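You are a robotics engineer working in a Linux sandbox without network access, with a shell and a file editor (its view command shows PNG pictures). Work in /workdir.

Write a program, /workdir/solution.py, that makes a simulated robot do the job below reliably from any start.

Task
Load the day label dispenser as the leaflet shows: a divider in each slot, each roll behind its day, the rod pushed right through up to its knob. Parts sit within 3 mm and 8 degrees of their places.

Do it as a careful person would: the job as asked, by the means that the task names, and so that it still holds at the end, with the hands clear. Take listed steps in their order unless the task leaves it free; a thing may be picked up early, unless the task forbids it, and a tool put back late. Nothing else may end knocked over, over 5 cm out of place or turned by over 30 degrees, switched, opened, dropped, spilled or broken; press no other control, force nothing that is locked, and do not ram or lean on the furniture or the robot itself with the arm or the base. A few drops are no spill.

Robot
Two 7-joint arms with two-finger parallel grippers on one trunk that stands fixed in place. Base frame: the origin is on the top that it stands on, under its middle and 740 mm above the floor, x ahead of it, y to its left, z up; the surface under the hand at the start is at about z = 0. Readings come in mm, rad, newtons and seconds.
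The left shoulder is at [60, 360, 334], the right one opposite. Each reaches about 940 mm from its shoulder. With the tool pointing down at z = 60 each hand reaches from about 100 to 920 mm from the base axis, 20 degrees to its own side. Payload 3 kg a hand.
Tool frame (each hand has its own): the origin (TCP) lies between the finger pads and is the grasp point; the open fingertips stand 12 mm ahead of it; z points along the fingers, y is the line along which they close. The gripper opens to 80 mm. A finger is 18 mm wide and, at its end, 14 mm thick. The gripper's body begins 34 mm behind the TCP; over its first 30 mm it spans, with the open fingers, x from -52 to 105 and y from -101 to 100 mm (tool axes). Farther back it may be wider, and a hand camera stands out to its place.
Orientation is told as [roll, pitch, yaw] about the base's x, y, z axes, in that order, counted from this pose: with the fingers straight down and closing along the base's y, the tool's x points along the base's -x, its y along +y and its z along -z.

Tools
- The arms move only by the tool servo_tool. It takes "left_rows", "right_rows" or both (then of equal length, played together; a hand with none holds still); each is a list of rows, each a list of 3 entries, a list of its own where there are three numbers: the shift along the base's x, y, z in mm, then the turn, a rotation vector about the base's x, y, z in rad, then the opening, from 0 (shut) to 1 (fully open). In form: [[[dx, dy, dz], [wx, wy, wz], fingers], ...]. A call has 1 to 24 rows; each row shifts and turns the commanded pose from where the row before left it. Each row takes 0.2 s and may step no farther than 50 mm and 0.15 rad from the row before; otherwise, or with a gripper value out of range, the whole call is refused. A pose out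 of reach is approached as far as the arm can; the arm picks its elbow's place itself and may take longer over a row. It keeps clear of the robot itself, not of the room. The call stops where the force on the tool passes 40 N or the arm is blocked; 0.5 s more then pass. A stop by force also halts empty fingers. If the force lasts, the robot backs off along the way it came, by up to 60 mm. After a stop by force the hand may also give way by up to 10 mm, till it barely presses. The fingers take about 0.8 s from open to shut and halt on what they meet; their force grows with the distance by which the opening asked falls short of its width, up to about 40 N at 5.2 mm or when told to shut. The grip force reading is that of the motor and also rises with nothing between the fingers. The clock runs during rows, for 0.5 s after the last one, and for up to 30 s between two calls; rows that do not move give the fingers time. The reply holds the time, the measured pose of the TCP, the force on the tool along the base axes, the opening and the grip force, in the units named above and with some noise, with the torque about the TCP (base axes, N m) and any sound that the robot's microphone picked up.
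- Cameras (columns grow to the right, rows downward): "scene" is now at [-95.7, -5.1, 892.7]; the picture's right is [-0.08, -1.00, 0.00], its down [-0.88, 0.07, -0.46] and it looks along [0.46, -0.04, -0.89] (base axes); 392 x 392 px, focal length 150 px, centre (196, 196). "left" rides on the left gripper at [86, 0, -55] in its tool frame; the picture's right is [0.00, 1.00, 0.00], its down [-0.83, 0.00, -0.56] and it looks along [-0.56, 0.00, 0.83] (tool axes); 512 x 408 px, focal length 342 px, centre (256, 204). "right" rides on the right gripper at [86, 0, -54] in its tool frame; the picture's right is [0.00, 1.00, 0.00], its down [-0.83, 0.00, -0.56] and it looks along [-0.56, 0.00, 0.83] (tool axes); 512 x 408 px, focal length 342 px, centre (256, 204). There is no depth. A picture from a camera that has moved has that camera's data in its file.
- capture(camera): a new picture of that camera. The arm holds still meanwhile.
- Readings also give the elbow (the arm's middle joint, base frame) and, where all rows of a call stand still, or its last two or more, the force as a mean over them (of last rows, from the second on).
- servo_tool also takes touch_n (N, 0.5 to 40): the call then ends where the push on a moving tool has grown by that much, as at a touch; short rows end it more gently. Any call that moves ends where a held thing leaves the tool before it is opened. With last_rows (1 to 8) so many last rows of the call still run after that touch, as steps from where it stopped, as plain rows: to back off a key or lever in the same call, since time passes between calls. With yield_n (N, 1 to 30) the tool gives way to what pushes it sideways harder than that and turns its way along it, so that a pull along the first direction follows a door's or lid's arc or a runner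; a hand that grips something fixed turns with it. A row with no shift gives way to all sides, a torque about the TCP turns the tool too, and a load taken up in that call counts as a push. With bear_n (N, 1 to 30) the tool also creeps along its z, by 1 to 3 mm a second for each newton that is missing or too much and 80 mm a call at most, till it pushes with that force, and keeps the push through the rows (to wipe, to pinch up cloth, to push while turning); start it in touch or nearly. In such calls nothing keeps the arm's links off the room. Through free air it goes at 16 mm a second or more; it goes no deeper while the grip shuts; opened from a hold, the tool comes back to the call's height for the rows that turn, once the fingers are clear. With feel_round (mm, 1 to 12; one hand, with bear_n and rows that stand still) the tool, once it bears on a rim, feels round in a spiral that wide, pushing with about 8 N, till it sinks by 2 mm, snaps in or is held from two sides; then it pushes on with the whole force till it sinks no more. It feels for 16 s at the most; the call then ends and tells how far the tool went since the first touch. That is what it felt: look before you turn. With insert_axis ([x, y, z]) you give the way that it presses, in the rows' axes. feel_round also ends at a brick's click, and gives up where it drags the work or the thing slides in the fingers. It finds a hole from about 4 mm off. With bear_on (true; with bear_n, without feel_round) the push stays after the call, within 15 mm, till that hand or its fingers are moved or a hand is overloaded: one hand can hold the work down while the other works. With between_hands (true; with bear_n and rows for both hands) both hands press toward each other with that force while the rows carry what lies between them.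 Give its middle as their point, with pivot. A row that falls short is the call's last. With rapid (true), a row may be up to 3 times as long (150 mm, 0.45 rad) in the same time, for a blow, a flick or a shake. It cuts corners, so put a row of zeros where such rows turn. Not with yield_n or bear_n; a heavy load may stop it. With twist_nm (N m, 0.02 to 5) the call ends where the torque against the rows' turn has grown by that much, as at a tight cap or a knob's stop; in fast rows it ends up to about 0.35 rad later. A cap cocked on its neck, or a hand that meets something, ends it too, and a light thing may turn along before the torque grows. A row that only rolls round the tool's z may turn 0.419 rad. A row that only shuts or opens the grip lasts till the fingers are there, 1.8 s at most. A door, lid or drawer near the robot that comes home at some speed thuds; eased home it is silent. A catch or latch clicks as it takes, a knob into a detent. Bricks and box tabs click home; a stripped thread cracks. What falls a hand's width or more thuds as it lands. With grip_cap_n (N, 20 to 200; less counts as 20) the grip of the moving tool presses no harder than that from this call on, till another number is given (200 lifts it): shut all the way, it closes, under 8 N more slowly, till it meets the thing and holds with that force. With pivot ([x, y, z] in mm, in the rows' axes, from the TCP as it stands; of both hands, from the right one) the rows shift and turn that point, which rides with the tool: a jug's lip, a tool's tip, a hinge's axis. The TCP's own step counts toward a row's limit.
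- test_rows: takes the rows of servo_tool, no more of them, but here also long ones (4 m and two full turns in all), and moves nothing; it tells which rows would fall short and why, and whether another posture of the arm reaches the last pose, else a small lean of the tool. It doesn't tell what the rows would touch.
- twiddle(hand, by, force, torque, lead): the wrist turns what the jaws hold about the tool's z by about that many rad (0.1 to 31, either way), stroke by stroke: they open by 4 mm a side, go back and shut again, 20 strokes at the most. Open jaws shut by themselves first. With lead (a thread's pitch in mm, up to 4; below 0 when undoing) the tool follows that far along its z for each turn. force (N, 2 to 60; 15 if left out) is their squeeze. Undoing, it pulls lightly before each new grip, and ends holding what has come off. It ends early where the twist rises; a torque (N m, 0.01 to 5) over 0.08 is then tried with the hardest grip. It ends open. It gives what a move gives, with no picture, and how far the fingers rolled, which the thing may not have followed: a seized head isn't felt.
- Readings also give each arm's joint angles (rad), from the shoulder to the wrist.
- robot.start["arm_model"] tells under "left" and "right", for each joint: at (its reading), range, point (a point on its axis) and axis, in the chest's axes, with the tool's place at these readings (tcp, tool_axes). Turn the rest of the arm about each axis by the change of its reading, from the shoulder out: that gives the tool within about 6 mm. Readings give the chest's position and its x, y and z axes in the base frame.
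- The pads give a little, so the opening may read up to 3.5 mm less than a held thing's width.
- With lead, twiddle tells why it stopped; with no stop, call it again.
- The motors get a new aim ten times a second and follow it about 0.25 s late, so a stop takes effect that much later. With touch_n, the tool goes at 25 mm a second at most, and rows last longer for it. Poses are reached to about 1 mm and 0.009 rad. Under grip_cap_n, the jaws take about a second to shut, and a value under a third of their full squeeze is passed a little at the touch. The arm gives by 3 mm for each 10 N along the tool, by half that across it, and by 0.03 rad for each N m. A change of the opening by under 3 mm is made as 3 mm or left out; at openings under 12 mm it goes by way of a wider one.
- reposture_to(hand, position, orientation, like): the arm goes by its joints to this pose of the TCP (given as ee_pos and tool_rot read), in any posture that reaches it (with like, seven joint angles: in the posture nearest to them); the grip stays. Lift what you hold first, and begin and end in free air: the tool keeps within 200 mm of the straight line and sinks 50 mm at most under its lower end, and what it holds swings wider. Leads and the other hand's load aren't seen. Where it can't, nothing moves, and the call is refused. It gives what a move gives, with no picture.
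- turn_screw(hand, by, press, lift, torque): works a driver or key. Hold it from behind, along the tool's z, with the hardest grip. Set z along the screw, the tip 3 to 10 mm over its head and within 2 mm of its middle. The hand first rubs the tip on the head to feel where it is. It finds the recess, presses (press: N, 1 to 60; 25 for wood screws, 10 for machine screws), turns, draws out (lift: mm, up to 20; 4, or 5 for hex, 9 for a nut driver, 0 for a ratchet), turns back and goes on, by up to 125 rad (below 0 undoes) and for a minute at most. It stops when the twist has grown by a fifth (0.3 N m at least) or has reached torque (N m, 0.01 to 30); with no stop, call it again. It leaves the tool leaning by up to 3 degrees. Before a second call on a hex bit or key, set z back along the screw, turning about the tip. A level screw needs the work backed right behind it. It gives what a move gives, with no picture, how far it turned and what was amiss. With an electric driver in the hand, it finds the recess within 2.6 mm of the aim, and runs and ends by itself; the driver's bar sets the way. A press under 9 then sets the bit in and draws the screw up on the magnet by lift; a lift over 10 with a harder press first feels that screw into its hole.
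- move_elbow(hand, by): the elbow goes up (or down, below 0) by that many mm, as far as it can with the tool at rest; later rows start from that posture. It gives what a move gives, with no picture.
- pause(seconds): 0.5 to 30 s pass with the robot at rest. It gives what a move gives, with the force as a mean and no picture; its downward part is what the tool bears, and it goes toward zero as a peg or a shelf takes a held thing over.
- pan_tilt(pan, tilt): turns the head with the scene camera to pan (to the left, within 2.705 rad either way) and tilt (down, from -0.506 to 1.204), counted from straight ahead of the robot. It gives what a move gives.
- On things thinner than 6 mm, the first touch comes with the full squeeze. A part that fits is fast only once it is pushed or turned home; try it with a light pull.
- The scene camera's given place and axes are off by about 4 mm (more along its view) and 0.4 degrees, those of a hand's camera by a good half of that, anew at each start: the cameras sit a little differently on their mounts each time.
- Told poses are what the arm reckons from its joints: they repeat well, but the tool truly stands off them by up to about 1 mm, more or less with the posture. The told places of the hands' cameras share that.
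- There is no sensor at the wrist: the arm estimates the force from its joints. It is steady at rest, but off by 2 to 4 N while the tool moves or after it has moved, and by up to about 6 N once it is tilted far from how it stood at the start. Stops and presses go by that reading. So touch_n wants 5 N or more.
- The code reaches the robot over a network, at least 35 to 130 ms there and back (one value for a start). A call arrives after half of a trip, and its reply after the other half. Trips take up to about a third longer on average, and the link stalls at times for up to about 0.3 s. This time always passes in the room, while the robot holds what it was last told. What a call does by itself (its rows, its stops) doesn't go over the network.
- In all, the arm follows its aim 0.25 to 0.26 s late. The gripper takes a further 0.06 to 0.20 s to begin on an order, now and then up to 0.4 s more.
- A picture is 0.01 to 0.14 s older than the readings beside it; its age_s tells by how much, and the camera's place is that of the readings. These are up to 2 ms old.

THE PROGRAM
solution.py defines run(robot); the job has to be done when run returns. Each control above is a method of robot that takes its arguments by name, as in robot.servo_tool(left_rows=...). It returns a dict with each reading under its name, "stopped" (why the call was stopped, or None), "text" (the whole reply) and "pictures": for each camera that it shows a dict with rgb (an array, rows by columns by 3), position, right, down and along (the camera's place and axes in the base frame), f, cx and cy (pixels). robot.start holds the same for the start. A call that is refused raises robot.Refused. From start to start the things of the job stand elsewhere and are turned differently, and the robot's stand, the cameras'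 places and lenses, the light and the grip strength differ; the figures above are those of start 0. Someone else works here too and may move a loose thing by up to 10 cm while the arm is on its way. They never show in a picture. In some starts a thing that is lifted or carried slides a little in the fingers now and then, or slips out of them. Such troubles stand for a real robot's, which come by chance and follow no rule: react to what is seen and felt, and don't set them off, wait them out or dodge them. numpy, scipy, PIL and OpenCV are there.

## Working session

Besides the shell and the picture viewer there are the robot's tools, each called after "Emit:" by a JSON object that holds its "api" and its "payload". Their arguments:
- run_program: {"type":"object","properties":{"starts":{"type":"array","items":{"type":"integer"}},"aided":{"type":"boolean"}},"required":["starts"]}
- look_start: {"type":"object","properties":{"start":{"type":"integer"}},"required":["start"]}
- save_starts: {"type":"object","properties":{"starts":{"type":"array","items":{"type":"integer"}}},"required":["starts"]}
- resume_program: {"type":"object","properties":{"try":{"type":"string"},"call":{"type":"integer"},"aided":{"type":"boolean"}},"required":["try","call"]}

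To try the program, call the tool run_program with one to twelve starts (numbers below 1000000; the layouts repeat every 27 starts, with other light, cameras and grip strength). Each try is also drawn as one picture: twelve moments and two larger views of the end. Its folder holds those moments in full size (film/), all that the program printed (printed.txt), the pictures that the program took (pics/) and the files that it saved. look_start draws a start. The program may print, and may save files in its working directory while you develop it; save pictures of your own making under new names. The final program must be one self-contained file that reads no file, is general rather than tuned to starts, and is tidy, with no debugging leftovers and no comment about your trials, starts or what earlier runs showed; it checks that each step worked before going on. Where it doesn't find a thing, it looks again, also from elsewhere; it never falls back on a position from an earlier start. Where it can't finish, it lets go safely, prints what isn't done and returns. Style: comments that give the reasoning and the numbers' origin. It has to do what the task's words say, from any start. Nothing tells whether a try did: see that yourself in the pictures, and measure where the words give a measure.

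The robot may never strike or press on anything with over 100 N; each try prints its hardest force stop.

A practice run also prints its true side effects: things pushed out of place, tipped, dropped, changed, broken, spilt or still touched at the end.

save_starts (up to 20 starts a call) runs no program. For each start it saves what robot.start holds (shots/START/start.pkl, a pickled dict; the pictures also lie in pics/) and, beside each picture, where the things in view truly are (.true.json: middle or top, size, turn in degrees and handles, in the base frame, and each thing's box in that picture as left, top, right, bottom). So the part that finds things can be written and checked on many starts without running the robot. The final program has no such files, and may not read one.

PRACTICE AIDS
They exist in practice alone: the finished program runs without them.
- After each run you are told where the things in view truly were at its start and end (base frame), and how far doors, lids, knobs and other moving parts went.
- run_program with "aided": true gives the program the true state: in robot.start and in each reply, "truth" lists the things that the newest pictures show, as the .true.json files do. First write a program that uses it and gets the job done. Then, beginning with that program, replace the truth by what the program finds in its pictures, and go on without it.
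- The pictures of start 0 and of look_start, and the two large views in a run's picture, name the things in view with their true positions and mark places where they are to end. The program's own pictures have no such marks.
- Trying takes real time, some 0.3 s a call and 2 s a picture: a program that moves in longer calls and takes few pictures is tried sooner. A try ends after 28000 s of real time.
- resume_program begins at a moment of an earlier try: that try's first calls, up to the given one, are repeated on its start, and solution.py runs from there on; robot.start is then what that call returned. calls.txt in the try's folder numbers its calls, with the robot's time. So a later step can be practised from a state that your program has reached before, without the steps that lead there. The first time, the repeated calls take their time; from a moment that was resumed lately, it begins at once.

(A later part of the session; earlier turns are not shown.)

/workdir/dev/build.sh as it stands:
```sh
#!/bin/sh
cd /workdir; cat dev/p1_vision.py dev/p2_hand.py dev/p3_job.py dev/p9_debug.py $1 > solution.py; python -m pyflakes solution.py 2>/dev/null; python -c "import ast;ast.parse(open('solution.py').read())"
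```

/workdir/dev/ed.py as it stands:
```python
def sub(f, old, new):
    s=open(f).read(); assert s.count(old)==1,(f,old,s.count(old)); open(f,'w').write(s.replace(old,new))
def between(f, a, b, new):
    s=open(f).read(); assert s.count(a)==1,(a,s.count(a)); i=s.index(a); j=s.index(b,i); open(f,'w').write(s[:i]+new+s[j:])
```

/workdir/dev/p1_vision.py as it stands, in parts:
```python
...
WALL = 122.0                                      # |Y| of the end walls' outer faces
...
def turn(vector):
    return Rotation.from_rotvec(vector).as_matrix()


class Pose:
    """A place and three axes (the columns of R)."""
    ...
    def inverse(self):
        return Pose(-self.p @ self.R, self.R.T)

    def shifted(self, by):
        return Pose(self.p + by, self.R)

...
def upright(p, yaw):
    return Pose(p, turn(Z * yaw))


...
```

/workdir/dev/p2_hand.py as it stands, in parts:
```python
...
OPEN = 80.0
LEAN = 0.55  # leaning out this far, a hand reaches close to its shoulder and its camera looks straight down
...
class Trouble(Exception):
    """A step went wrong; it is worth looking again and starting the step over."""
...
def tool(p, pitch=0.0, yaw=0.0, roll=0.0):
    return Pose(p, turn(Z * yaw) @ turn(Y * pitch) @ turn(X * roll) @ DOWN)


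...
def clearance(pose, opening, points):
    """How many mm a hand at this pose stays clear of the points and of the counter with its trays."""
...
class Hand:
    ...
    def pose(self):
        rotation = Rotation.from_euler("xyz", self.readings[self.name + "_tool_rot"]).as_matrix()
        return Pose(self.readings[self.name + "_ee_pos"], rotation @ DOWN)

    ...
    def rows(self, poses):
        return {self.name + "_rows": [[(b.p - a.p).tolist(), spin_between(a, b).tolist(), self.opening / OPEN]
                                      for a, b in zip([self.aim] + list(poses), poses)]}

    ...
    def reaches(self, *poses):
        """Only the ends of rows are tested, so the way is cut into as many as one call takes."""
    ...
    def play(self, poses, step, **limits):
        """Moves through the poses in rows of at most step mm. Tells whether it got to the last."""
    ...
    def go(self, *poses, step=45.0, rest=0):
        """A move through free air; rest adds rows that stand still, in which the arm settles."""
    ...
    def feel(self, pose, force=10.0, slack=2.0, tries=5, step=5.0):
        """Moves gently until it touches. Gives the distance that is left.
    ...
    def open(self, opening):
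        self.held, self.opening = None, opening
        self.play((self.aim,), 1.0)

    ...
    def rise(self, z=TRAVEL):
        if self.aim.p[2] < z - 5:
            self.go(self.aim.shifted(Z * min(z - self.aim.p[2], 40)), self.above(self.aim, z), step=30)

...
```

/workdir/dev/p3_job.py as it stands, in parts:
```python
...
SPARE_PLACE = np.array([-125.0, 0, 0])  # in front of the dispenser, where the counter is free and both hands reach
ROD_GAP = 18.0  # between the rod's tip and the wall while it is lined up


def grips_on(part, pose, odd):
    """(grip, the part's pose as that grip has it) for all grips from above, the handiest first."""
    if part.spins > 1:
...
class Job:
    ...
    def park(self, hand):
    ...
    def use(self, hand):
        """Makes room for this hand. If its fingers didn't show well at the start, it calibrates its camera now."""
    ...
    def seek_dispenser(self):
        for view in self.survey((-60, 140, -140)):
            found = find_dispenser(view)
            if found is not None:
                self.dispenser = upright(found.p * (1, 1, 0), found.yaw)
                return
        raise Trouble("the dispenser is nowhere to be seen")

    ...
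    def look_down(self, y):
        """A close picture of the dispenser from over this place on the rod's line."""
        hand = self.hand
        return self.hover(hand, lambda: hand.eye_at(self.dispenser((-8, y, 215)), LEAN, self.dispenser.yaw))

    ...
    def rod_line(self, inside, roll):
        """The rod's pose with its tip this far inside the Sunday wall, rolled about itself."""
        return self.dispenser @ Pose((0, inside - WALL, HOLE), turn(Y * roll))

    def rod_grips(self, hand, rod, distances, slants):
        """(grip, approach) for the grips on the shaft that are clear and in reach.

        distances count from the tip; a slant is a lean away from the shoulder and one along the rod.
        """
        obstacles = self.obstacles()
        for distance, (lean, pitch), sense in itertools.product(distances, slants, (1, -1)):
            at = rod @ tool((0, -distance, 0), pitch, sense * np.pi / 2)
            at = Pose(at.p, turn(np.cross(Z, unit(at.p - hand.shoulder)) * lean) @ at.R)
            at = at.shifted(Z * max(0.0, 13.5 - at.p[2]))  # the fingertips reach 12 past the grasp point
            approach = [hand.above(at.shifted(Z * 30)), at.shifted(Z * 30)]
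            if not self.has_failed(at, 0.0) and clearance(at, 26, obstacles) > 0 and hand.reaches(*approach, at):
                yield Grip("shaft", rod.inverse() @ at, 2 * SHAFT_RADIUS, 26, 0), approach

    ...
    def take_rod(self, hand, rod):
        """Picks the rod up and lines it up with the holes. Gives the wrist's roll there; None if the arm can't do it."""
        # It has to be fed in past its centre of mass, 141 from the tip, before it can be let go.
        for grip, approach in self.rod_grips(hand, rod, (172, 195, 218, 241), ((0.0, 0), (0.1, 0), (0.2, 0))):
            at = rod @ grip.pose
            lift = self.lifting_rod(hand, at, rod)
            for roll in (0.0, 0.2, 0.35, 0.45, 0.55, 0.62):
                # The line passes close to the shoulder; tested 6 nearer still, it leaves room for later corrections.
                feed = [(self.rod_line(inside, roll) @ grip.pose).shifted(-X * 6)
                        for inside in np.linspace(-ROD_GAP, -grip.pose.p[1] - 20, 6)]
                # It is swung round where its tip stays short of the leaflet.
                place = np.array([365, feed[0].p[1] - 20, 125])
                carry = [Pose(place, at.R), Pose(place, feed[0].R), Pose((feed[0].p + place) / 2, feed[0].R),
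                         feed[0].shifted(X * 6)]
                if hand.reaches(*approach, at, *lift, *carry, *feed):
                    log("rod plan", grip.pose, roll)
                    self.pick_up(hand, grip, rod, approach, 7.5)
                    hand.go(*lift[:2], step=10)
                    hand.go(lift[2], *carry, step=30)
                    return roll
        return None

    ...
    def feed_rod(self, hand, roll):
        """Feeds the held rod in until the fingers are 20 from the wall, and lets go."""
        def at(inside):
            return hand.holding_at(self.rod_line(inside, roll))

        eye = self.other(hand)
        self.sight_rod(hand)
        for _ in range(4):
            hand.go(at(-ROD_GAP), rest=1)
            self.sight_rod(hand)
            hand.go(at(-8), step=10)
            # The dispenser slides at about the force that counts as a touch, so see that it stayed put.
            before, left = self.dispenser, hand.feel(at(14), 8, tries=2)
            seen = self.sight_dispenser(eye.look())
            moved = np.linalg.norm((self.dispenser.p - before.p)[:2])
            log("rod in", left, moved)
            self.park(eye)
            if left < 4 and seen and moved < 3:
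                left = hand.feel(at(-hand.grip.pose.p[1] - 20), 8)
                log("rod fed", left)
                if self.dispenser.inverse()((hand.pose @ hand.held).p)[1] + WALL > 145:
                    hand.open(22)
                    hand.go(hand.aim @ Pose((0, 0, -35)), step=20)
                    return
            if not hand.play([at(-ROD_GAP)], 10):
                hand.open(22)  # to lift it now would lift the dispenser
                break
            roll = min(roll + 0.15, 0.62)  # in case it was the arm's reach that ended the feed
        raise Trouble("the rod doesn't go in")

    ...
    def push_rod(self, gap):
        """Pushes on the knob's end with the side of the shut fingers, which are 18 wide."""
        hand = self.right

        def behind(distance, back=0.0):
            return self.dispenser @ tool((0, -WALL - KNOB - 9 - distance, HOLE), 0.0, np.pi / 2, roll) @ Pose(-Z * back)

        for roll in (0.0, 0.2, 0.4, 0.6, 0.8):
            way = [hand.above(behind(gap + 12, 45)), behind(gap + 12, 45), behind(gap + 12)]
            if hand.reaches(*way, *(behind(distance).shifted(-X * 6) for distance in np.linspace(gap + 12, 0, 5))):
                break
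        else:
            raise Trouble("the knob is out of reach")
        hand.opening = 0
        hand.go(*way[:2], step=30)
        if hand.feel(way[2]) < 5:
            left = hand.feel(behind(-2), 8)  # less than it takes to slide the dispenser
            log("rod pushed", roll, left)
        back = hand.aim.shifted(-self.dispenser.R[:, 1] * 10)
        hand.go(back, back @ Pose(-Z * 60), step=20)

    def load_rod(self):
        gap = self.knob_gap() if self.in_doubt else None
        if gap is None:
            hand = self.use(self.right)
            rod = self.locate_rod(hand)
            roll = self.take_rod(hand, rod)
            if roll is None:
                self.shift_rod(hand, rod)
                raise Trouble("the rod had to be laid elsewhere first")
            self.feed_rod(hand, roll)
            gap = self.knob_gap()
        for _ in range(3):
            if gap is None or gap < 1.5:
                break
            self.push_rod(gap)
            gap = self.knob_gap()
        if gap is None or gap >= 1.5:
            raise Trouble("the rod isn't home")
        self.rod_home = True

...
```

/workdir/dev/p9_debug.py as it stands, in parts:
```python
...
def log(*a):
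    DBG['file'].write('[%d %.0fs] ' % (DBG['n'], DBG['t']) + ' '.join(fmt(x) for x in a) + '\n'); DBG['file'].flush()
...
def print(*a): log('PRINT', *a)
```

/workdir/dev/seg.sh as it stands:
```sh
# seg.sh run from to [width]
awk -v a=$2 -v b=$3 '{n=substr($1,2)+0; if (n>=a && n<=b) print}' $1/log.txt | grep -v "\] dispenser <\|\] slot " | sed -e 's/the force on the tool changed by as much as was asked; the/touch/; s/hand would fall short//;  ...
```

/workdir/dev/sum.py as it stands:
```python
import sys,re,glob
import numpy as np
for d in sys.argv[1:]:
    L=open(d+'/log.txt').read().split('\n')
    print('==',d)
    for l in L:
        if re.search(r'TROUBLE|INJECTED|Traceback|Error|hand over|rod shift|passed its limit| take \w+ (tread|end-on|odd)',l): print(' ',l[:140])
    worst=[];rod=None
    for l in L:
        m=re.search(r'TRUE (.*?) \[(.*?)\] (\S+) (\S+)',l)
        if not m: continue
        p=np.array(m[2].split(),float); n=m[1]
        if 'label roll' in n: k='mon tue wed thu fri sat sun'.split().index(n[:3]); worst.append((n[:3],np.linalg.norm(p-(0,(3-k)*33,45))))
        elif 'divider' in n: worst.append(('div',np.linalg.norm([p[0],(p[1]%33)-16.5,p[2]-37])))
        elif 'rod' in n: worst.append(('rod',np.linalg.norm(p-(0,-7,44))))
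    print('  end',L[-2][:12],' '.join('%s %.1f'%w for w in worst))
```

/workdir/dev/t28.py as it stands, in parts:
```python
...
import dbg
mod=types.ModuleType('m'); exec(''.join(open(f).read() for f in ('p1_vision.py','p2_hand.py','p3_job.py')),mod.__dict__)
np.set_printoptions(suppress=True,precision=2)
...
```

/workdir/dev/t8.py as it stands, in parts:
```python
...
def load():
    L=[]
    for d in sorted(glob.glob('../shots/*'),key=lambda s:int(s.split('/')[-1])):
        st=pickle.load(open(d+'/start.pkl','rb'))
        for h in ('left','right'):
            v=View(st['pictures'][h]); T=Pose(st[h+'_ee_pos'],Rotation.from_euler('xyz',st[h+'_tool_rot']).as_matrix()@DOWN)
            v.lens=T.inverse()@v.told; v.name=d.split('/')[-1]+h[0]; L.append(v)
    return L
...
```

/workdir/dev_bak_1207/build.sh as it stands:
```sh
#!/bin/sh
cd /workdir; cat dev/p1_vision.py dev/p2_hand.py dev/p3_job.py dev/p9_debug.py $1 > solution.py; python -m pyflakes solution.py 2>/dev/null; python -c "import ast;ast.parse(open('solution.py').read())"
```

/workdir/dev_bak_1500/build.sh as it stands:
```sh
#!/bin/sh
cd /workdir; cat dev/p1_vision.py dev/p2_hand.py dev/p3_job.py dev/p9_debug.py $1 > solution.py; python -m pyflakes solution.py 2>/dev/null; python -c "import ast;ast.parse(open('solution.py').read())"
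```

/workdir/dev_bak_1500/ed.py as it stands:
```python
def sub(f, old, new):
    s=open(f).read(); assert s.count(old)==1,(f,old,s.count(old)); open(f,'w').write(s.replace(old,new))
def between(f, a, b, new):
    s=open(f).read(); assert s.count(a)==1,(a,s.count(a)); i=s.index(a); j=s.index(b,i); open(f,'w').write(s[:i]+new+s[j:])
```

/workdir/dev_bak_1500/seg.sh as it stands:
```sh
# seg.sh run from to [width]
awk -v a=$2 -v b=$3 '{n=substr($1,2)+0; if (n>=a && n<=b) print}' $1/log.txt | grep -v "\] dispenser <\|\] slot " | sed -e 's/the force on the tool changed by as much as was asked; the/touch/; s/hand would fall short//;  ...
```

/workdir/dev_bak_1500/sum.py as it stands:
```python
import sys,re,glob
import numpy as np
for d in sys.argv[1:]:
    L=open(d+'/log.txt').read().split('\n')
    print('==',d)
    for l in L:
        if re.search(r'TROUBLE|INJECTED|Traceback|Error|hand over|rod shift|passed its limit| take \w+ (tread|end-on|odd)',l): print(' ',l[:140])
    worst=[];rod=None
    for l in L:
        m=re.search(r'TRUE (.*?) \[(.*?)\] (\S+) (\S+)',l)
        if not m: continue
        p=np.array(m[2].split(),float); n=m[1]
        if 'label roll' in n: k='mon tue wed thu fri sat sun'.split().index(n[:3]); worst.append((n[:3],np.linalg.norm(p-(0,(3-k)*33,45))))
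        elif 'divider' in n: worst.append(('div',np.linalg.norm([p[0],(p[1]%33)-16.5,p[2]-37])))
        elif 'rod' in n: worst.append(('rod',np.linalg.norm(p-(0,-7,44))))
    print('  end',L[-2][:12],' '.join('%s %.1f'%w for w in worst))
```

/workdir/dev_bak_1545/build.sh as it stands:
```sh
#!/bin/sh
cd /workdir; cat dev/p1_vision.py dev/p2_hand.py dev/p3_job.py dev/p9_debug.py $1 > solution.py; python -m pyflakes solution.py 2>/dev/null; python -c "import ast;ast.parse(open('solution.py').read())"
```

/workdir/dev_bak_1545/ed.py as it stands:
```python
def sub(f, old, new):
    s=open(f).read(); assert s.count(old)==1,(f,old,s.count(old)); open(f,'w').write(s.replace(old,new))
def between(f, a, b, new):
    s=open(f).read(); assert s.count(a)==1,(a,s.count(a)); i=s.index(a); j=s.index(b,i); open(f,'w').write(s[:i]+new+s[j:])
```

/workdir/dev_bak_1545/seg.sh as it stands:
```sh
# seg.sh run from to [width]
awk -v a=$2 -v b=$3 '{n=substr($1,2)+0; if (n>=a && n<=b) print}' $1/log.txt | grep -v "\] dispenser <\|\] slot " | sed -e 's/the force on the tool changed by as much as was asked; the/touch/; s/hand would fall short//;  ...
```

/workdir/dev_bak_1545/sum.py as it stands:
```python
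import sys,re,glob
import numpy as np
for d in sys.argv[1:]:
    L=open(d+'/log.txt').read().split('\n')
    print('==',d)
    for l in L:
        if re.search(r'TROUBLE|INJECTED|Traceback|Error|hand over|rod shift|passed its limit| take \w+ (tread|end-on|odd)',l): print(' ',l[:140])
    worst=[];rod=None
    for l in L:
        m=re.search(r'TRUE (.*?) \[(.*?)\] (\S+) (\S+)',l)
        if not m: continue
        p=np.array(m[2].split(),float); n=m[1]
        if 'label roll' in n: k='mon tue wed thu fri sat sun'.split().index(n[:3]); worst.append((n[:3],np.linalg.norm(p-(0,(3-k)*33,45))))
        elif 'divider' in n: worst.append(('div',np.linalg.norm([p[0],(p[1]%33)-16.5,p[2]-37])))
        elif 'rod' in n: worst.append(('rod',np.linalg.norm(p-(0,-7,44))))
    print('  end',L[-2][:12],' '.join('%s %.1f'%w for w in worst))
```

```bash
cd /workdir; cat > dev/e_map.py <<'E'
OFF = 3.0
def do(self):
    for hand in self.hands: hand.rise(350)
    self.park(self.left); hand = self.right
    self.dispenser = upright((299.6, -88.3, 0), np.radians(-15))
    hand.opening = 9
    hand.go(tool((365, -410, 125), 0, np.pi / 2 - 0.26, 0))
    for d in (172, 200):
      for pitch in (-0.2, 0, 0.2, 0.4, 0.6):
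        out = []
        for roll in (0.35, 0.45, 0.55):
            g = tool((0, -d, 0), 0, np.pi / 2) ; g = Pose(g.p, turn(-X * pitch) @ g.R)
            lo, hi = -40, 40; why = ''
            for _ in range(5):
                s = (lo + hi) / 2
                feed = [(self.rod_line(i, roll) @ g).shifted(-X * s) for i in np.linspace(-18, d - 20, 6)]
                place = np.array([365, feed[0].p[1] - 20, 125])
                way = [Pose(place, feed[0].R), Pose((feed[0].p + place) / 2, feed[0].R), *feed]
                path = next(p for p in (hand.path(way, st, st / 200) for st in (30, 40, 60, 90)) if len(p) <= 24)
                t = self.robot.r.test_rows(**hand.rows(path))['text']
                if 'every row is in reach' in t: lo = s
                else: hi = s; why = t.split('(row ')[1][:28] + ' y=%d' % path[int(t.split('(row ')[1].split(':')[0]) - 1].p[1]
            out.append('%5.1f clr %4.1f %s' % (lo, clearance(feed[0], 9, np.zeros((0, 3))), why))
        log('MAP', d, pitch, ' | '.join(out))
Job.do = do
E
sh dev/build.sh dev/e_map.py
```

```text
(no output)
```

Emit:
{"api": "run_program", "payload": {"starts": [33]}}

```text
start 33: the program ran to its end; ended at 19 s after 156 calls; force stops 0; side effects: none; picture: runs/046_start33/film.png
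truly, at the start (base frame, mm): day label dispenser middle [291.0, -86.0, 33.0], turned -105.0 degrees; monday label roll middle [357.0, 198.0, 31.0], turned -90.0 degrees; tuesday label roll middle [232.0, 186.0, 31.0], turned -90.0 degrees; wednesday label roll middle [232.0, 302.0, 31.0], turned -90.0 degrees; thursday label roll middle [357.0, 136.0, 31.0], turned -90.0 degrees; friday label roll middle [232.0, 244.0, 31.0], turned -90.0 degrees; saturday label roll middle [357.0, 260.0, 31.0], turned -90.0 degrees; sunday label roll middle [232.0, 128.0, 31.0], turned -90.0 degrees; roll divider middle [232.0, -295.0, 36.0], turned -90.0 degrees; roll divider middle [232.0, -345.0, 36.0], turned -90.0 degrees; roll divider middle [232.0, -395.0, 36.0], turned -90.0 degrees; roll divider middle [347.0, -395.0, 36.0], turned -90.0 degrees; dispenser rod middle [327.0, -470.0, 18.0], turned -180.0 degrees; day label leaflet middle [598.0, -75.0, 133.0], turned -90.0 degrees; black divider tray middle [327.0, -395.0, 10.0], turned -90.0 degrees; white roll tray middle [327.0, 215.0, 6.0], turned -90.0 degrees
truly, at the end (base frame, mm): day label dispenser middle [291.0, -86.0, 33.0], turned -105.0 degrees; monday label roll middle [357.0, 198.0, 31.0], turned -90.0 degrees; tuesday label roll middle [232.0, 186.0, 31.0], turned -90.0 degrees; wednesday label roll middle [232.0, 302.0, 31.0], turned -90.0 degrees; thursday label roll middle [357.0, 136.0, 31.0], turned -90.0 degrees; friday label roll middle [232.0, 244.0, 31.0], turned -90.0 degrees; saturday label roll middle [357.0, 260.0, 31.0], turned -90.0 degrees; sunday label roll middle [232.0, 128.0, 31.0], turned -90.0 degrees; roll divider middle [232.0, -295.0, 36.0], turned -90.0 degrees; roll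 divider middle [232.0, -345.0, 36.0], turned -90.0 degrees; roll divider middle [232.0, -395.0, 36.0], turned -90.0 degrees; roll divider middle [347.0, -295.0, 36.0], turned -90.0 degrees; roll divider middle [347.0, -345.0, 36.0], turned -90.0 degrees; roll divider middle [347.0, -395.0, 36.0], turned -90.0 degrees; dispenser rod middle [327.0, -470.0, 18.0], turned -180.0 degrees; black divider tray middle [327.0, -395.0, 10.0], turned -90.0 degrees
```

```bash
cd /workdir; grep -h "MAP\|Trace\|Error" runs/046_start33/log.txt | cut -c1-220
```

```text
[4 8s] MAP 172 -0.20 -20.0 clr 18.4 10: the arm would meet the r y=-373 | -12.5 clr  8.0 11: the arm would meet the r y=-373 |  -5.0 clr -2.3 12: the arm would meet the r y=-373
[4 8s] MAP 172 0 -17.5 clr 22.8 9: the arm would meet the ro y=-389 | -10.0 clr 12.2 10: the arm would meet the r y=-389 |  -2.5 clr  1.7 10: joint 4 at its end (1 is y=-389
[4 8s] MAP 172 0.20 -17.5 clr 18.4 9: the arm would meet the ro y=-389 | -12.5 clr  8.0 10: joint 4 at its end (1 is y=-389 |  -2.5 clr -2.3 11: joint 4 at its end (1 is y=-389
[4 8s] MAP 172 0.40 -17.5 clr 13.0 10: joint 4 at its end (1 is y=-389 |  -7.5 clr  2.8 11: joint 4 at its end (1 is y=-389 |   0.0 clr -7.2 12: the arm would meet the r y=-389
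[4 8s] MAP 172 0.60 -15.0 clr  6.6 12: the arm would meet the r y=-389 |  -7.5 clr -3.3 12: the arm would meet the r y=-389 |  -2.5 clr -13.0 13: the arm would meet the r y=-389
[4 8s] MAP 200 -0.20 -20.0 clr 18.4 10: the arm would meet the r y=-397 | -12.5 clr  8.0 11: the arm would meet the r y=-397 |  -5.0 clr -2.3 13: the arm would meet the r y=-378
[4 8s] MAP 200 0 -20.0 clr 22.8 10: the arm would meet the r y=-397 | -12.5 clr 12.2 11: the arm would meet the r y=-397 |  -2.5 clr  1.7 10: joint 4 at its end (1 is y=-416
[4 8s] MAP 200 0.20 -20.0 clr 18.4 9: the arm would meet the ro y=-416 | -12.5 clr  8.0 10: the arm would meet the r y=-416 |  -5.0 clr -2.3 11: joint 4 at its end (1 is y=-416
[4 8s] MAP 200 0.40 -22.5 clr 13.0 10: joint 4 at its end (1 is y=-416 | -12.5 clr  2.8 11: joint 4 at its end (1 is y=-416 |  -5.0 clr -7.2 12: the arm would meet the r y=-416
[4 8s] MAP 200 0.60 -22.5 clr  6.6 12: the arm would meet the r y=-416 | -15.0 clr -3.3 12: the arm would meet the r y=-416 |  -7.5 clr -13.0 13: the arm would meet the r y=-416
```

```bash
cd /workdir; for a in "31 288 312" "32 243 290" "32 362 372" "34 342 352"; do set -- $a; echo "== $a"; sh dev/seg.sh runs/045_start$1 $2 $3 150 | grep -v "PRINT\| off " | cut -c1-160; done; python - <<'E'
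import json,glob,numpy as np
out=[]
for s in range(27):
    for f in glob.glob(f'shots/{s}/**/*.true.json',recursive=True):
        T=json.load(open(f)); T=T if isinstance(T,list) else T.get('things',T)
        D=[t for t in T if t['name']=='day label dispenser']
        if D:
            c=np.array(D[0]['centre'][:2]); a=np.radians(D[0]['yaw']+90); R=np.array([[np.cos(a),-np.sin(a)],[np.sin(a),np.cos(a)]])
            P=c+np.array([(8.9,y) for y in np.linspace(-142,-312,18)])@R.T
            out.append((int(np.linalg.norm(P-(60,-360),axis=1).min()),s)); break
print(sorted(out))
E
```

```text
== 31 288 312
[291 325s] inspect Saturday roll <[357.35 260.02 32.14] [ 0. 0. 179.91]> 0.88
[292 325s] take left faces <[371.48 260. 51.54] [ -0.11 -143.94 -0.04]> 44.54
[294 330s] felt 2.11
[295 331s] closed 25.80
[296 332s] ! ['stopped in row 3 (left hand): the held thing left the tool; the commanded pose is now the '] [-0.9, -0.1, -0.9] [369.5, 259.6, 71.1]
[296 332s] TROUBLE the part slipped out of the fingers
[300 338s] bay 5 <[0. 0. 0.] [0. 0. 0.]> 0.00 None False
[312 347s] inspect Saturday roll <[354.56 259.48 31.77] [ 0. 0. -0.29]> 0.92
== 32 243 290
[245 271s] inspect Thursday roll <[358.56 136.24 31.44] [0. 0. 0.09]> 0.95
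[246 271s] take left faces <[372.69 136.26 50.84] [ 0.11 -143.94 0.04]> 32.29
[248 275s] felt 0.92
[249 277s] closed 25.60
[251 279s] ! ['stopped in row 3 (left hand): the held thing left the tool; the commanded pose is now the '] [1.7, -0.5, -1.8] [371.8, 135.5, 124.6]
[251 279s] TROUBLE the part slipped out of the fingers
[255 283s] bay 3 <[0. 0. 0.] [0. 0. 0.]> 0.00 None False
[267 292s] inspect Thursday roll <[359.4 135.67 31.64] [ -0. -0. -179.97]> 0.84
[268 292s] take left faces <[373.53 135.68 51.04] [ 0.04 -143.94 0.01]> 33.41
[270 297s] felt 1.08
[271 299s] closed 25.60
[273 301s] ! ['stopped in row 4 (left hand): the held thing left the tool; the commanded pose is now the '] [2.9, -2.0, -1.2] [373.9, 135.6, 145.2]
[273 301s] TROUBLE the part slipped out of the fingers
[275 303s] bay 3 <[0. 0. 0.] [0. 0. 0.]> 0.00 None False
[287 312s] inspect Thursday roll <[358.58 135.32 31.89] [ 0. 0. -0.05]> 0.92
[288 312s] take left faces <[372.71 135.31 51.3 ] [ -0.06 -143.94 -0.02]> 33.17
[290 317s] felt 0.28
== 32 362 372
[363 393s] felt 1.83
[364 394s] closed 25.60
[368 398s] ! ['stopped in row 1 (left hand): the held thing left the tool; the commanded pose is now the '] [1.3, -0.6, 0.2] [249.0, 118.7, 146.2]
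[368 398s] TROUBLE the part slipped out of the fingers
[371 401s] bay 6 <[ 3.93 -0.8 0. ] [ 0. 0. -0.81]> 0.77 None False
== 34 342 352
[343 380s] rod plan <[ 0. -172. 0.] [ 127.28 -127.28 -0. ]> 0.00
[345 386s] felt 1.07
[346 387s] closed 9.00
[348 392s] ! ['heard: thud', 'stopped in row 6 (right hand): the held thing left the tool; the commanded pose is now the'] [2.0, -0.7, 2.4] [350.5, -4
[348 392s] TROUBLE the part slipped out of the fingers
[(161, 6), (176, 8), (179, 13), (214, 17), (214, 20), (234, 2), (235, 1), (240, 23), (243, 24), (249, 5), (259, 25), (262, 26), (263, 19), (267, 4), (273, 21), (274, 7), (286, 9), (287, 11), (287, 22), (290, 15), (294, 10), (312, 14), (316, 18), (318, 12), (333, 0), (335, 16), (343, 3)]
```

```bash
cd /workdir/dev; python - <<'E'
from ed import *
f='p3_job.py'
sub(f, "ROD_GAP = 18.0  # between the rod's tip and the wall while it is lined up\n", '''ROD_GAP = 18.0  # between the rod's tip and the wall while it is lined up
# To pass its own arm's foot along the rod's line, the hand rolls outward. At the last of these the low end
# of its palm is 5 over the dividers' holders, and it gets past a line that is ROD_ROOM from the foot's axis.
ROD_ROLLS, ROD_ROOM = (0.0, 0.2, 0.35, 0.45, 0.53), 172.0
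''')
sub(f, "            for roll in (0.0, 0.2, 0.35, 0.45, 0.55, 0.62):\n", "            for roll in ROD_ROLLS:\n")
sub(f, "                if hand.reaches(*approach, at, *lift, *carry, *feed):", "                if clearance(feed[0], 0, self.leaflet) > 3 and hand.reaches(*approach, at, *lift, *carry, *feed):")
sub(f, "            roll = min(roll + 0.15, 0.62)  # in case it was the arm's reach that ended the feed\n", "            if hand.play([self.rod_line(-ROD_GAP, roll)], 10): pass\n" if False else "            roll = max(roll, min(roll + 0.15, 0.35))  # in case it was the arm's reach that ended the feed\n")
sub(f, "        for roll in (0.0, 0.2, 0.4, 0.6, 0.8):\n", "        for roll in ROD_ROLLS:\n")
sub(f, "    def rod_grips(self, hand, rod, distances, slants):", '''    def make_room(self):
        """Where the rod's line runs too near the right arm's foot, pushes the dispenser's Sunday end back a little."""
        def at(back, up=0.0):  # the shut fingers are 28 wide and stand before the wall's front edge, clear of the roll
            return self.dispenser @ tool((-42 + back, -WALL - 5, 48 + up))

        for _ in range(4):
            way = self.dispenser(np.linspace((0, -WALL - 20, 0), (0, -WALL - 190, 0), 18))
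            short = ROD_ROOM - np.linalg.norm((way - self.right.shoulder)[:, :2], axis=1).min()
            log("room", short)
            if short < 0:
                return
            hand = self.use(self.left)
            hand.rise(150)
            self.look_down(-40)
            hand.opening = 0
            hand.go(at(-10, 95), at(-10, 45))
            if hand.feel(at(-10)) < 3:
                # It turns about a point in its far half, so the line comes out twice as far as the end.
                hand.feel(at(min(short / 2 + 10, 30)), 25, tries=1)
            hand.go(at(-10), at(-10, 95), step=20)
            hand.opening = OPEN
            self.look_down(-40)
        raise Trouble("the dispenser stands too near for the rod")

    def rod_grips(self, hand, rod, distances, slants):''')
sub(f, "        if gap is None:\n            hand = self.use(self.right)\n", "        if gap is None:\n            self.make_room()\n            hand = self.use(self.right)\n")
E
cat e_r2.py; cd ..; grep -n "^34[0-2]\b" runs/045_start33/calls.txt | cut -c1-100; sed -n 1,3p runs/045_start33/calls.txt | cut -c1-150
```

```text
OFF = 3.0
def do(self):
    self.slots = [True] * 6; self.bays = [True] * 7
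    for hand in self.hands:
        if hand.width < 79: hand.open(OPEN)
    self.use(self.left); self.use(self.right); self.seek_dispenser()
    self.attempt(self.load_rod)
Job.do = do
340:340 360.8 s capture
341:341 361.8 s servo_tool
342:342 365.6 s servo_tool
1 1.9 s servo_tool
2 3.0 s servo_tool
3 4.6 s servo_tool
```

```bash
cd /workdir; sed -i 's/    self.attempt(self.load_rod)/    self.attempt(self.load_rod); self.attempt(self.settle_rolls)/' dev/e_r2.py; sh dev/build.sh dev/e_r2.py
```

```text
(no output)
```

Emit:
{"api": "resume_program", "payload": {"try": "045_start33", "call": 340, "aided": true}}

```text
start 33: the program ran to its end; ended at 528 s after 139 calls; force stops 1, the hardest at 40 N; side effects: none; picture: runs/047_start33/film.png
truly, at the start (base frame, mm): day label dispenser middle [291.0, -86.0, 33.0], turned -105.0 degrees; monday label roll middle [357.0, 198.0, 31.0], turned -90.0 degrees; tuesday label roll middle [232.0, 186.0, 31.0], turned -90.0 degrees; wednesday label roll middle [232.0, 302.0, 31.0], turned -90.0 degrees; thursday label roll middle [357.0, 136.0, 31.0], turned -90.0 degrees; friday label roll middle [232.0, 244.0, 31.0], turned -90.0 degrees; saturday label roll middle [357.0, 260.0, 31.0], turned -90.0 degrees; sunday label roll middle [232.0, 128.0, 31.0], turned -90.0 degrees; roll divider middle [232.0, -295.0, 36.0], turned -90.0 degrees; roll divider middle [232.0, -345.0, 36.0], turned -90.0 degrees; roll divider middle [232.0, -395.0, 36.0], turned -90.0 degrees; roll divider middle [347.0, -395.0, 36.0], turned -90.0 degrees; dispenser rod middle [327.0, -470.0, 18.0], turned -180.0 degrees; day label leaflet middle [598.0, -75.0, 133.0], turned -90.0 degrees; black divider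 tray middle [327.0, -395.0, 10.0], turned -90.0 degrees; white roll tray middle [327.0, 215.0, 6.0], turned -90.0 degrees
truly, at the end (base frame, mm): day label dispenser middle [295.0, -88.0, 33.0], turned -103.0 degrees; monday label roll middle [325.0, 5.0, 45.0], turned -104.0 degrees; tuesday label roll middle [316.0, -27.0, 45.0], turned -103.0 degrees; wednesday label roll middle [311.0, -60.0, 45.0], turned -104.0 degrees; thursday label roll middle [301.0, -90.0, 45.0], turned -104.0 degrees; friday label roll middle [295.0, -123.0, 45.0], turned -103.0 degrees; saturday label roll middle [286.0, -155.0, 45.0], turned -104.0 degrees; sunday label roll middle [279.0, -186.0, 45.0], turned -104.0 degrees; roll divider middle [299.0, -107.0, 37.0], turned -103.0 degrees; roll divider middle [291.0, -138.0, 37.0], turned -103.0 degrees; roll divider middle [306.0, -74.0, 37.0], turned -103.0 degrees; roll divider middle [283.0, -170.0, 37.0], turned -103.0 degrees; dispenser rod middle [301.0, -97.0, 44.0], turned -103.0 degrees; black divider tray middle [327.0, -396.0, 10.0], turned -90.0 degrees; white roll tray middle [327.0, 215.0, 6.0], turned -90.0 degrees
```

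```bash
cd /workdir; d=$(ls -d runs/047*); sh dev/seg.sh $d 0 999 150 | grep -v "PRINT\| off \|TRUE" | cut -c1-150; python dev/sum.py $d
```

```text
[13 375s] room 11.28
[19 387s] ! ['stopped in row 6 (left hand): touch c'] [-1.2, -0.1, -0.3] [233.0, -202.5, 50.5]
[22 391s] room 3.86
[28 399s] ! ['stopped in row 5 (left hand): the force on the tool passed its limit at 40 N (the readings'] [-1.5, 1.4, 0.7] [237.1, -205.0, 50.3]
[31 402s] room -2.76
[36 408s] rod guess <[ 466.7 -470.56 18. ] [ -0. -0. -90.]> 8.13
[41 411s] rod <[ 468.05 -470.79 17.87] [ -0.06 0.06 -89.82]> 8.03 0.68
[43 411s] test right : row 15, 16, 17, 18, 19, 20, 21, 22 (row 15: joint 4 at its end (1 is at the shoulder); short by 18.0 mm and 0.0 rad; anot
[44 411s] test right : row 17, 18, 19, 20, 21, 22, 23 (row 17: the arm would meet the robot's body; short by 42.0 mm and 0.0 rad; another postur
[45 411s] test right : row 17, 18, 19, 20, 21, 22, 23 (row 17: the arm would meet the robot's body; short by 6.0 mm and 0.0 rad; another posture
[46 411s] test right : row 18, 19, 20, 21, 22 (row 18: the arm would meet the robot's body; short by 4.0 mm and 0.0 rad; another posture of the 
[47 411s] test right : row 13, 14, 15 (row 13: the arm would meet the robot's body; short by 9.0 mm and 0.0 rad; another posture of the arm reac
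[49 411s] test right : row 16, 17, 18, 19, 20, 21, 22, 23 (row 16: joint 4 at its end (1 is at the shoulder); short by 10.0 mm and 0.0 rad; anot
[50 411s] test right : row 17, 18, 19, 20, 21, 22, 23 (row 17: the arm would meet the robot's body; short by 34.0 mm and 0.0 rad; another postur
[51 411s] test right : row 17, 18, 19, 20, 21, 22, 23 (row 17: the arm would meet the robot's body; short by 5.0 mm and 0.0 rad; another posture
[52 411s] rod plan <[ 0. -172. 0.] [ 124.84 -124.84 1.88]> 0.45
[54 417s] felt 1.17
[55 418s] closed 9.20
[64 432s] held rod <[-1.75 -0.06 3.15] [ 1.18 -0.01 -0.61]> <[-2.68 -1.08 1.45] [ 0.42 -0.01 -0.07]> 0.82
[71 437s] held rod <[ 0.47 -0. 0.88] [ 0.29 -0. -0.16]> <[-0.07 -0.26 -0.67] [-0.06 -0. 0.03]> 0.81
[74 440s] rod in 0.99 0.01
[77 450s] rod fed 0.82
[84 458s] knob [99.2721 98.9928] -1.49 -235.26 42.88
[85 458s] test right : row 7, 8, 9, 10, 11, 12, 13, 14, 15, 16 (row 7: the arm would meet the robot's body; short by 9.0 mm and 0.105 rad; anoth
[86 458s] test right : row 8, 9, 10, 11, 12, 13, 14, 15 (row 8: the arm would meet the robot's body; short by 19.0 mm and 0.0 rad; another postu
[87 458s] test right : row 11 (row 11: the arm would meet the robot's body; short by 7.0 mm and 0.0 rad; another posture of the arm reaches the 
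[91 470s] ! ['stopped in row 23 (right hand): touch'] [-2.2, -0.1, -3.1] [265.6, -242.7, 44.5]
[92 471s] rod pushed 0.45 2.45
[98 478s] knob [0.4976 0.4464] 0.32 -137.31 43.63
[101 483s] bay 0 <[1.68 1.45 0. ] [ 0. 0. -0.4]> 0.76 2.00 True
[113 500s] bay 0 <[-0.32 -0.36 0. ] [ 0. 0. -0.42]> 0.84 -0.12 True
[115 501s] bay 1 <[-0.84 -0.73 0. ] [ 0. 0. -0.07]> 0.75 -1.62 True
[117 502s] bay 2 <[ 1.04 -1.09 0. ] [ 0. 0. -0.27]> 0.76 1.25 True
[119 503s] bay 3 <[-1.84 -0.07 0. ] [ 0. 0. -0.93]> 0.76 -1.38 True
[121 504s] bay 4 <[ 0.24 -0.15 0. ] [ 0. 0. -1.34]> 0.70 -2.00 True
[133 521s] bay 4 <[-0.6 -0.55 0. ] [ 0. 0. -0.07]> 0.81 0.00 True
[135 522s] bay 5 <[ 1.4 -0.3 0. ] [ 0. 0. -0.71]> 0.63 -1.50 True
[137 523s] bay 6 <[1.27 0.1 0. ] [ 0. 0. -1.03]> 0.61 -1.50 True
== runs/047_start33
  [28 399s]    ! ['stopped in row 5 (left hand): the force on the tool passed its limit at 40 N (the readings'] [-1.5, 1.4, 0.7] [237.1, -205.
  end [139 528s]   mon 1.7 tue 2.8 wed 2.1 thu 2.7 fri 1.5 sat 2.9 sun 2.4 div 0.3 div 1.3 div 1.5 div 1.4 div 2.1 rod 1.1
```

```bash
cd /workdir; cat > dev/e_push.py <<'E'
OFF = 3.0
def do(self):
    self.slots = [True] * 6; self.bays = [True] * 7
    for hand in self.hands:
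        if hand.width < 79: hand.open(OPEN)
    self.use(self.right); hand = self.use(self.left); self.seek_dispenser()
    for x0, y0, z0 in ((-71, -115, 16), (-42, -127, 48)):
        hand.opening = OPEN; hand.rise(150); self.look_down(-40); log('D', self.dispenser)
        at = lambda back, up=0.0: self.dispenser @ tool((x0 + back, y0, z0 + up))
        hand.opening = 0
        hand.go(at(-10, 120), at(-10, 45)); log('felt', hand.feel(at(-10)))
        hand.go(at(-2), rest=2); f0 = np.array(hand.readings['left_force'])
        for b in range(0, 16, 2):
            ok = hand.play([at(b)] * 3, 2.0)
            log('PUSH', b, ok, self.dispenser.inverse()(hand.pose.p) - (x0, y0, z0), (np.array(hand.readings['left_force']) - f0) @ self.dispenser.R)
            if not ok: break
        hand.go(at(-10), at(-10, 120), step=20)
    hand.opening = OPEN; self.look_down(-40); log('D', self.dispenser)
Job.do = do
E
sh dev/build.sh dev/e_push.py
```

```text
(no output)
```

Emit:
{"api": "resume_program", "payload": {"try": "045_start33", "call": 340, "aided": true}}

```text
start 33: the program ran to its end; ended at 404 s after 31 calls; force stops 0; side effects: none; picture: runs/048_start33/film.png
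truly, at the start (base frame, mm): day label dispenser middle [291.0, -86.0, 33.0], turned -105.0 degrees; monday label roll middle [357.0, 198.0, 31.0], turned -90.0 degrees; tuesday label roll middle [232.0, 186.0, 31.0], turned -90.0 degrees; wednesday label roll middle [232.0, 302.0, 31.0], turned -90.0 degrees; thursday label roll middle [357.0, 136.0, 31.0], turned -90.0 degrees; friday label roll middle [232.0, 244.0, 31.0], turned -90.0 degrees; saturday label roll middle [357.0, 260.0, 31.0], turned -90.0 degrees; sunday label roll middle [232.0, 128.0, 31.0], turned -90.0 degrees; roll divider middle [232.0, -295.0, 36.0], turned -90.0 degrees; roll divider middle [232.0, -345.0, 36.0], turned -90.0 degrees; roll divider middle [232.0, -395.0, 36.0], turned -90.0 degrees; roll divider middle [347.0, -395.0, 36.0], turned -90.0 degrees; dispenser rod middle [327.0, -470.0, 18.0], turned -180.0 degrees; day label leaflet middle [598.0, -75.0, 133.0], turned -90.0 degrees; black divider tray middle [327.0, -395.0, 10.0], turned -90.0 degrees; white roll tray middle [327.0, 215.0, 6.0], turned -90.0 degrees
truly, at the end (base frame, mm): day label dispenser middle [296.0, -88.0, 33.0], turned -103.0 degrees; monday label roll middle [328.0, 7.0, 45.0], turned -103.0 degrees; tuesday label roll middle [317.0, -26.0, 45.0], turned -103.0 degrees; wednesday label roll middle [311.0, -59.0, 45.0], turned -103.0 degrees; thursday label roll middle [302.0, -90.0, 45.0], turned -104.0 degrees; friday label roll middle [296.0, -122.0, 45.0], turned -104.0 degrees; saturday label roll middle [288.0, -154.0, 45.0], turned -104.0 degrees; sunday label roll middle [284.0, -186.0, 45.0], turned -104.0 degrees; roll divider middle [316.0, -41.0, 37.0], turned -103.0 degrees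; roll divider middle [300.0, -105.0, 37.0], turned -103.0 degrees; roll divider middle [293.0, -138.0, 37.0], turned -103.0 degrees; roll divider middle [322.0, -9.0, 37.0], turned -103.0 degrees; roll divider middle [308.0, -73.0, 37.0], turned -103.0 degrees; roll divider middle [285.0, -170.0, 37.0], turned -103.0 degrees; dispenser rod middle [327.0, -471.0, 18.0], turned -180.0 degrees; black divider tray middle [327.0, -396.0, 10.0], turned -90.0 degrees
```

```bash
cd /workdir; d=$(ls -d runs/048*); sh dev/seg.sh $d 0 999 150 | grep -v "PRINT\| off \|TRUE" | cut -c1-150
```

```text
[17 382s] D <[299.7 -88.72 -0.87] [ 0. 0. -15.24]>
[19 386s] felt 0.97
[21 388s] PUSH 0 True [-0.4793 0.7144 0.4666] [-0.193 -0.0526 0.1 ]
[22 390s] PUSH 2 True [0.3452 0.7317 0.4666] [-2.2804 0.0007 0.4 ]
[23 391s] PUSH 4 True [ 1.3799 -0.0229 0.9666] [-5.5338 1.291 1.8 ]
[24 392s] PUSH 6 True [ 2.7216 -0.3829 1.2666] [-7.1564 1.16 3.7 ]
[25 393s] PUSH 8 True [ 5.2738 -0.6205 1.8666] [-6.9195 1.4318 5.4 ]
[26 394s] PUSH 10 True [ 6.2387 -0.3577 2.2666] [-6.8148 -0.0943 4.7 ]
[27 396s] PUSH 12 True [ 8.4488 -0.4812 2.7666] [-9.0591 2.8182 8.6 ]
[28 397s] PUSH 14 False [ 9.7643 -0.7447 2.6666] [-9.1034 1.4588 7.2 ]
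```

```bash
cd /workdir; tail -22 runs/048_start33/log.txt | grep -v TRUE | cut -c1-200; cd dev; python - <<'E'
from ed import *
f='p3_job.py'
sub(f, '''        def at(back, up=0.0):  # the shut fingers are 28 wide and stand before the wall's front edge, clear of the roll
            return self.dispenser @ tool((-42 + back, -WALL - 5, 48 + up))
''', '''        def at(back, up=0.0):  # the fingertips against its upright foot; on any of its slopes they would ride up
            return self.dispenser @ tool((-71 + back, -115, 14.5 + up))
''')
sub(f, "hand.go(at(-10, 95), at(-10, 45))", "hand.go(at(-10, 130), at(-10, 45))")
sub(f, "hand.feel(at(min(short / 2 + 10, 30)), 25, tries=1)", "hand.feel(at(min(short / 2 + 14, 30)), 20, tries=1)")
sub(f, "            hand.go(at(-10), at(-10, 95), step=20)\n", "            hand.play([at(-10)], 10)\n            hand.go(at(-10, 130), step=20)\n")
E
```

```text
[22 390s] PUSH 2 True [0.3452 0.7317 0.4666] [-2.2804  0.0007  0.4   ]
[23 391s] PUSH 4 True [ 1.3799 -0.0229  0.9666] [-5.5338  1.291   1.8   ]
[24 392s] PUSH 6 True [ 2.7216 -0.3829  1.2666] [-7.1564  1.16    3.7   ]
[25 393s] PUSH 8 True [ 5.2738 -0.6205  1.8666] [-6.9195  1.4318  5.4   ]
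[26 394s] PUSH 10 True [ 6.2387 -0.3577  2.2666] [-6.8148 -0.0943  4.7   ]
[27 396s] PUSH 12 True [ 8.4488 -0.4812  2.7666] [-9.0591  2.8182  8.6   ]
[28 397s] PUSH 14 False [ 9.7643 -0.7447  2.6666] [-9.1034  1.4588  7.2   ]
[29 399s] PRINT Giving up: the left hand didn't get where it was sent. Not in place: rod.
```

```bash
cd /workdir; cat >> dev/p9_debug.py <<'E'
_go = Hand.go
def go(self, *poses, **k):
    try: _go(self, *poses, **k)
    except Stuck: log('STUCK', self.name, 'at', self.pose, 'for', poses[-1], np.array(self.readings[self.name + '_joint angles'])); raise
Hand.go = go
E
sh dev/build.sh dev/e_r2.py
```

```text
(no output)
```

Emit:
{"api": "resume_program", "payload": {"try": "045_start33", "call": 340, "aided": true}}

```text
start 33: the program ran to its end; ended at 513 s after 123 calls; force stops 1, the hardest at 40 N; side effects: none; picture: runs/049_start33/film.png
truly, at the start (base frame, mm): day label dispenser middle [291.0, -86.0, 33.0], turned -105.0 degrees; monday label roll middle [357.0, 198.0, 31.0], turned -90.0 degrees; tuesday label roll middle [232.0, 186.0, 31.0], turned -90.0 degrees; wednesday label roll middle [232.0, 302.0, 31.0], turned -90.0 degrees; thursday label roll middle [357.0, 136.0, 31.0], turned -90.0 degrees; friday label roll middle [232.0, 244.0, 31.0], turned -90.0 degrees; saturday label roll middle [357.0, 260.0, 31.0], turned -90.0 degrees; sunday label roll middle [232.0, 128.0, 31.0], turned -90.0 degrees; roll divider middle [232.0, -295.0, 36.0], turned -90.0 degrees; roll divider middle [232.0, -345.0, 36.0], turned -90.0 degrees; roll divider middle [232.0, -395.0, 36.0], turned -90.0 degrees; roll divider middle [347.0, -395.0, 36.0], turned -90.0 degrees; dispenser rod middle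 [327.0, -470.0, 18.0], turned -180.0 degrees; day label leaflet middle [598.0, -75.0, 133.0], turned -90.0 degrees; black divider tray middle [327.0, -395.0, 10.0], turned -90.0 degrees; white roll tray middle [327.0, 215.0, 6.0], turned -90.0 degrees
truly, at the end (base frame, mm): day label dispenser middle [300.0, -89.0, 33.0], turned -101.0 degrees; monday label roll middle [329.0, 8.0, 45.0], turned -101.0 degrees; tuesday label roll middle [320.0, -26.0, 45.0], turned -101.0 degrees; wednesday label roll middle [316.0, -60.0, 45.0], turned -101.0 degrees; thursday label roll middle [308.0, -91.0, 45.0], turned -101.0 degrees; friday label roll middle [302.0, -123.0, 45.0], turned -102.0 degrees; saturday label roll middle [295.0, -156.0, 45.0], turned -101.0 degrees; sunday label roll middle [290.0, -187.0, 45.0], turned -101.0 degrees; roll divider middle [306.0, -107.0, 37.0], turned -101.0 degrees; roll divider middle [300.0, -139.0, 37.0], turned -101.0 degrees; roll divider middle [311.0, -74.0, 37.0], turned -101.0 degrees; roll divider middle [292.0, -171.0, 37.0], turned -101.0 degrees; dispenser rod middle [307.0, -97.0, 44.0], turned -101.0 degrees; black divider tray middle [327.0, -396.0, 10.0], turned -90.0 degrees; white roll tray middle [327.0, 215.0, 6.0], turned -90.0 degrees
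```

```bash
cd /workdir; d=$(ls -d runs/049*); sh dev/seg.sh $d 0 999 220 | grep -v "PRINT\| off \|test right\| bay " | cut -c1-220
```

```text
[13 374s] room 10.98
[19 386s] ! ['stopped in row 5 (left hand): the force on the tool passed its limit at 40 N (the readings'] [-2.4, 0.6, 0.3] [202.3, -181.9, 15.9]
[23 391s] room 9.23
[35 405s] room -20.86
[40 411s] rod guess <[ 467.16 -470.65 18. ] [ -0. -0. -90.]> 7.90
[45 413s] rod <[ 468.94 -471.04 18.99] [ -0.04 0.04 -89.76]> 8.17 0.66
[49 413s] rod plan <[ -0. -172. 0.] [ 127.28 -127.28 -0. ]> 0.35
[51 419s] felt 1.74
[52 420s] closed 9.20
[61 434s] held rod <[-1.2 -0.01 2.56] [ 0.63 -0. -0.23]> <[-1.65 -1.62 0.4 ] [-0.02 -0. -0.12]> 0.82
[68 439s] held rod <[ 1.28 -0.02 0.6 ] [ 0.94 -0. -0.34]> <[-0.07 0.34 -0.54] [ 0.06 -0.01 0.16]> 0.80
[71 441s] rod in 1.35 0.06
[74 452s] rod fed 1.92
[81 460s] knob [102.0051 102.2971] 1.42 -238.92 41.89
[87 472s] ! ['stopped in row 24 (right hand): touch'] [-2.2, 0.1, -2.1] [278.0, -244.0, 45.2]
[88 473s] ! ['stopped in row 1 (right hand): touch '] [-2.0, 0.6, -3.0] [278.4, -244.1, 44.8]
[88 473s] rod pushed 0.35 1.96
[94 480s] knob [0.3359 0.4191] 1.48 -136.79 45.30
[123 513s] TRUE day label dispenser [-8.9 -0. 33. ] 0.00 0
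[123 513s] TRUE monday label roll [ 1.1 100.8 45. ] 0.00 36
[123 513s] TRUE tuesday label roll [-1.3 65.7 45. ] 0.00 36
[123 513s] TRUE wednesday label roll [ 1.3 31.5 45. ] 0.00 36
[123 513s] TRUE thursday label roll [-0.7 -0.4 45. ] 0.00 36
[123 513s] TRUE friday label roll [ -0.4 -33. 45. ] -1.00 35
[123 513s] TRUE saturday label roll [ -1. -66.7 45. ] 0.00 36
[123 513s] TRUE sunday label roll [ -0. -98.1 45. ] 0.00 36
[123 513s] TRUE roll divider [-0.2 49.6 37. ] 0.00 0
[123 513s] TRUE roll divider [ 0.4 -16.5 37. ] 0.00 0
[123 513s] TRUE roll divider [ 0.6 -49.1 37. ] 0.00 0
[123 513s] TRUE roll divider [-0.6 83.1 37. ] 0.00 0
[123 513s] TRUE roll divider [-1. 16.8 37. ] 0.00 0
[123 513s] TRUE roll divider [ -1.1 -82. 37. ] 0.00 0
[123 513s] TRUE dispenser rod [-0.5 -6.5 44. ] 0.00 23
```

```bash
cd /workdir/dev; python - <<'E'
from ed import *
f='p3_job.py'
between(f, "    def make_room(self):", "    def rod_grips(self", '''    def make_room(self):
        """Turns the dispenser by a few degrees where the rod's line runs too near the right arm's foot."""
        def at(pull, up=0.0):  # the fingertips on the back of its Monday end; on the sloping front they would wedge
            return self.dispenser @ tool((58 - pull, 112, 22 + up), LEAN)

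        for _ in range(4):
            way = self.dispenser(np.linspace((0, -WALL - 20, 0), (0, -WALL - 190, 0), 18))
            short = ROD_ROOM - np.linalg.norm((way - self.right.shoulder)[:, :2], axis=1).min()
            log("room", short)
            if short < 0:
                return
            hand = self.use(self.left)
            hand.rise(150)
            self.look_down(40)
            hand.opening = 0
            hand.go(at(-10, 130), at(-10, 45))
            if hand.feel(at(-10)) < 3:
                hand.feel(at(min(short + 10, 30)), 20, tries=1)  # the line comes out by about as much
                log("pulled", np.array(hand.readings["left_force"]))
            hand.go(at(-10), at(-10, 130), step=20)
            hand.opening = OPEN
            self.look_down(40)
        raise Trouble("the dispenser stands too near for the rod")

''')
E
cd ..; sh dev/build.sh dev/e_r2.py
```

```text
(no output)
```

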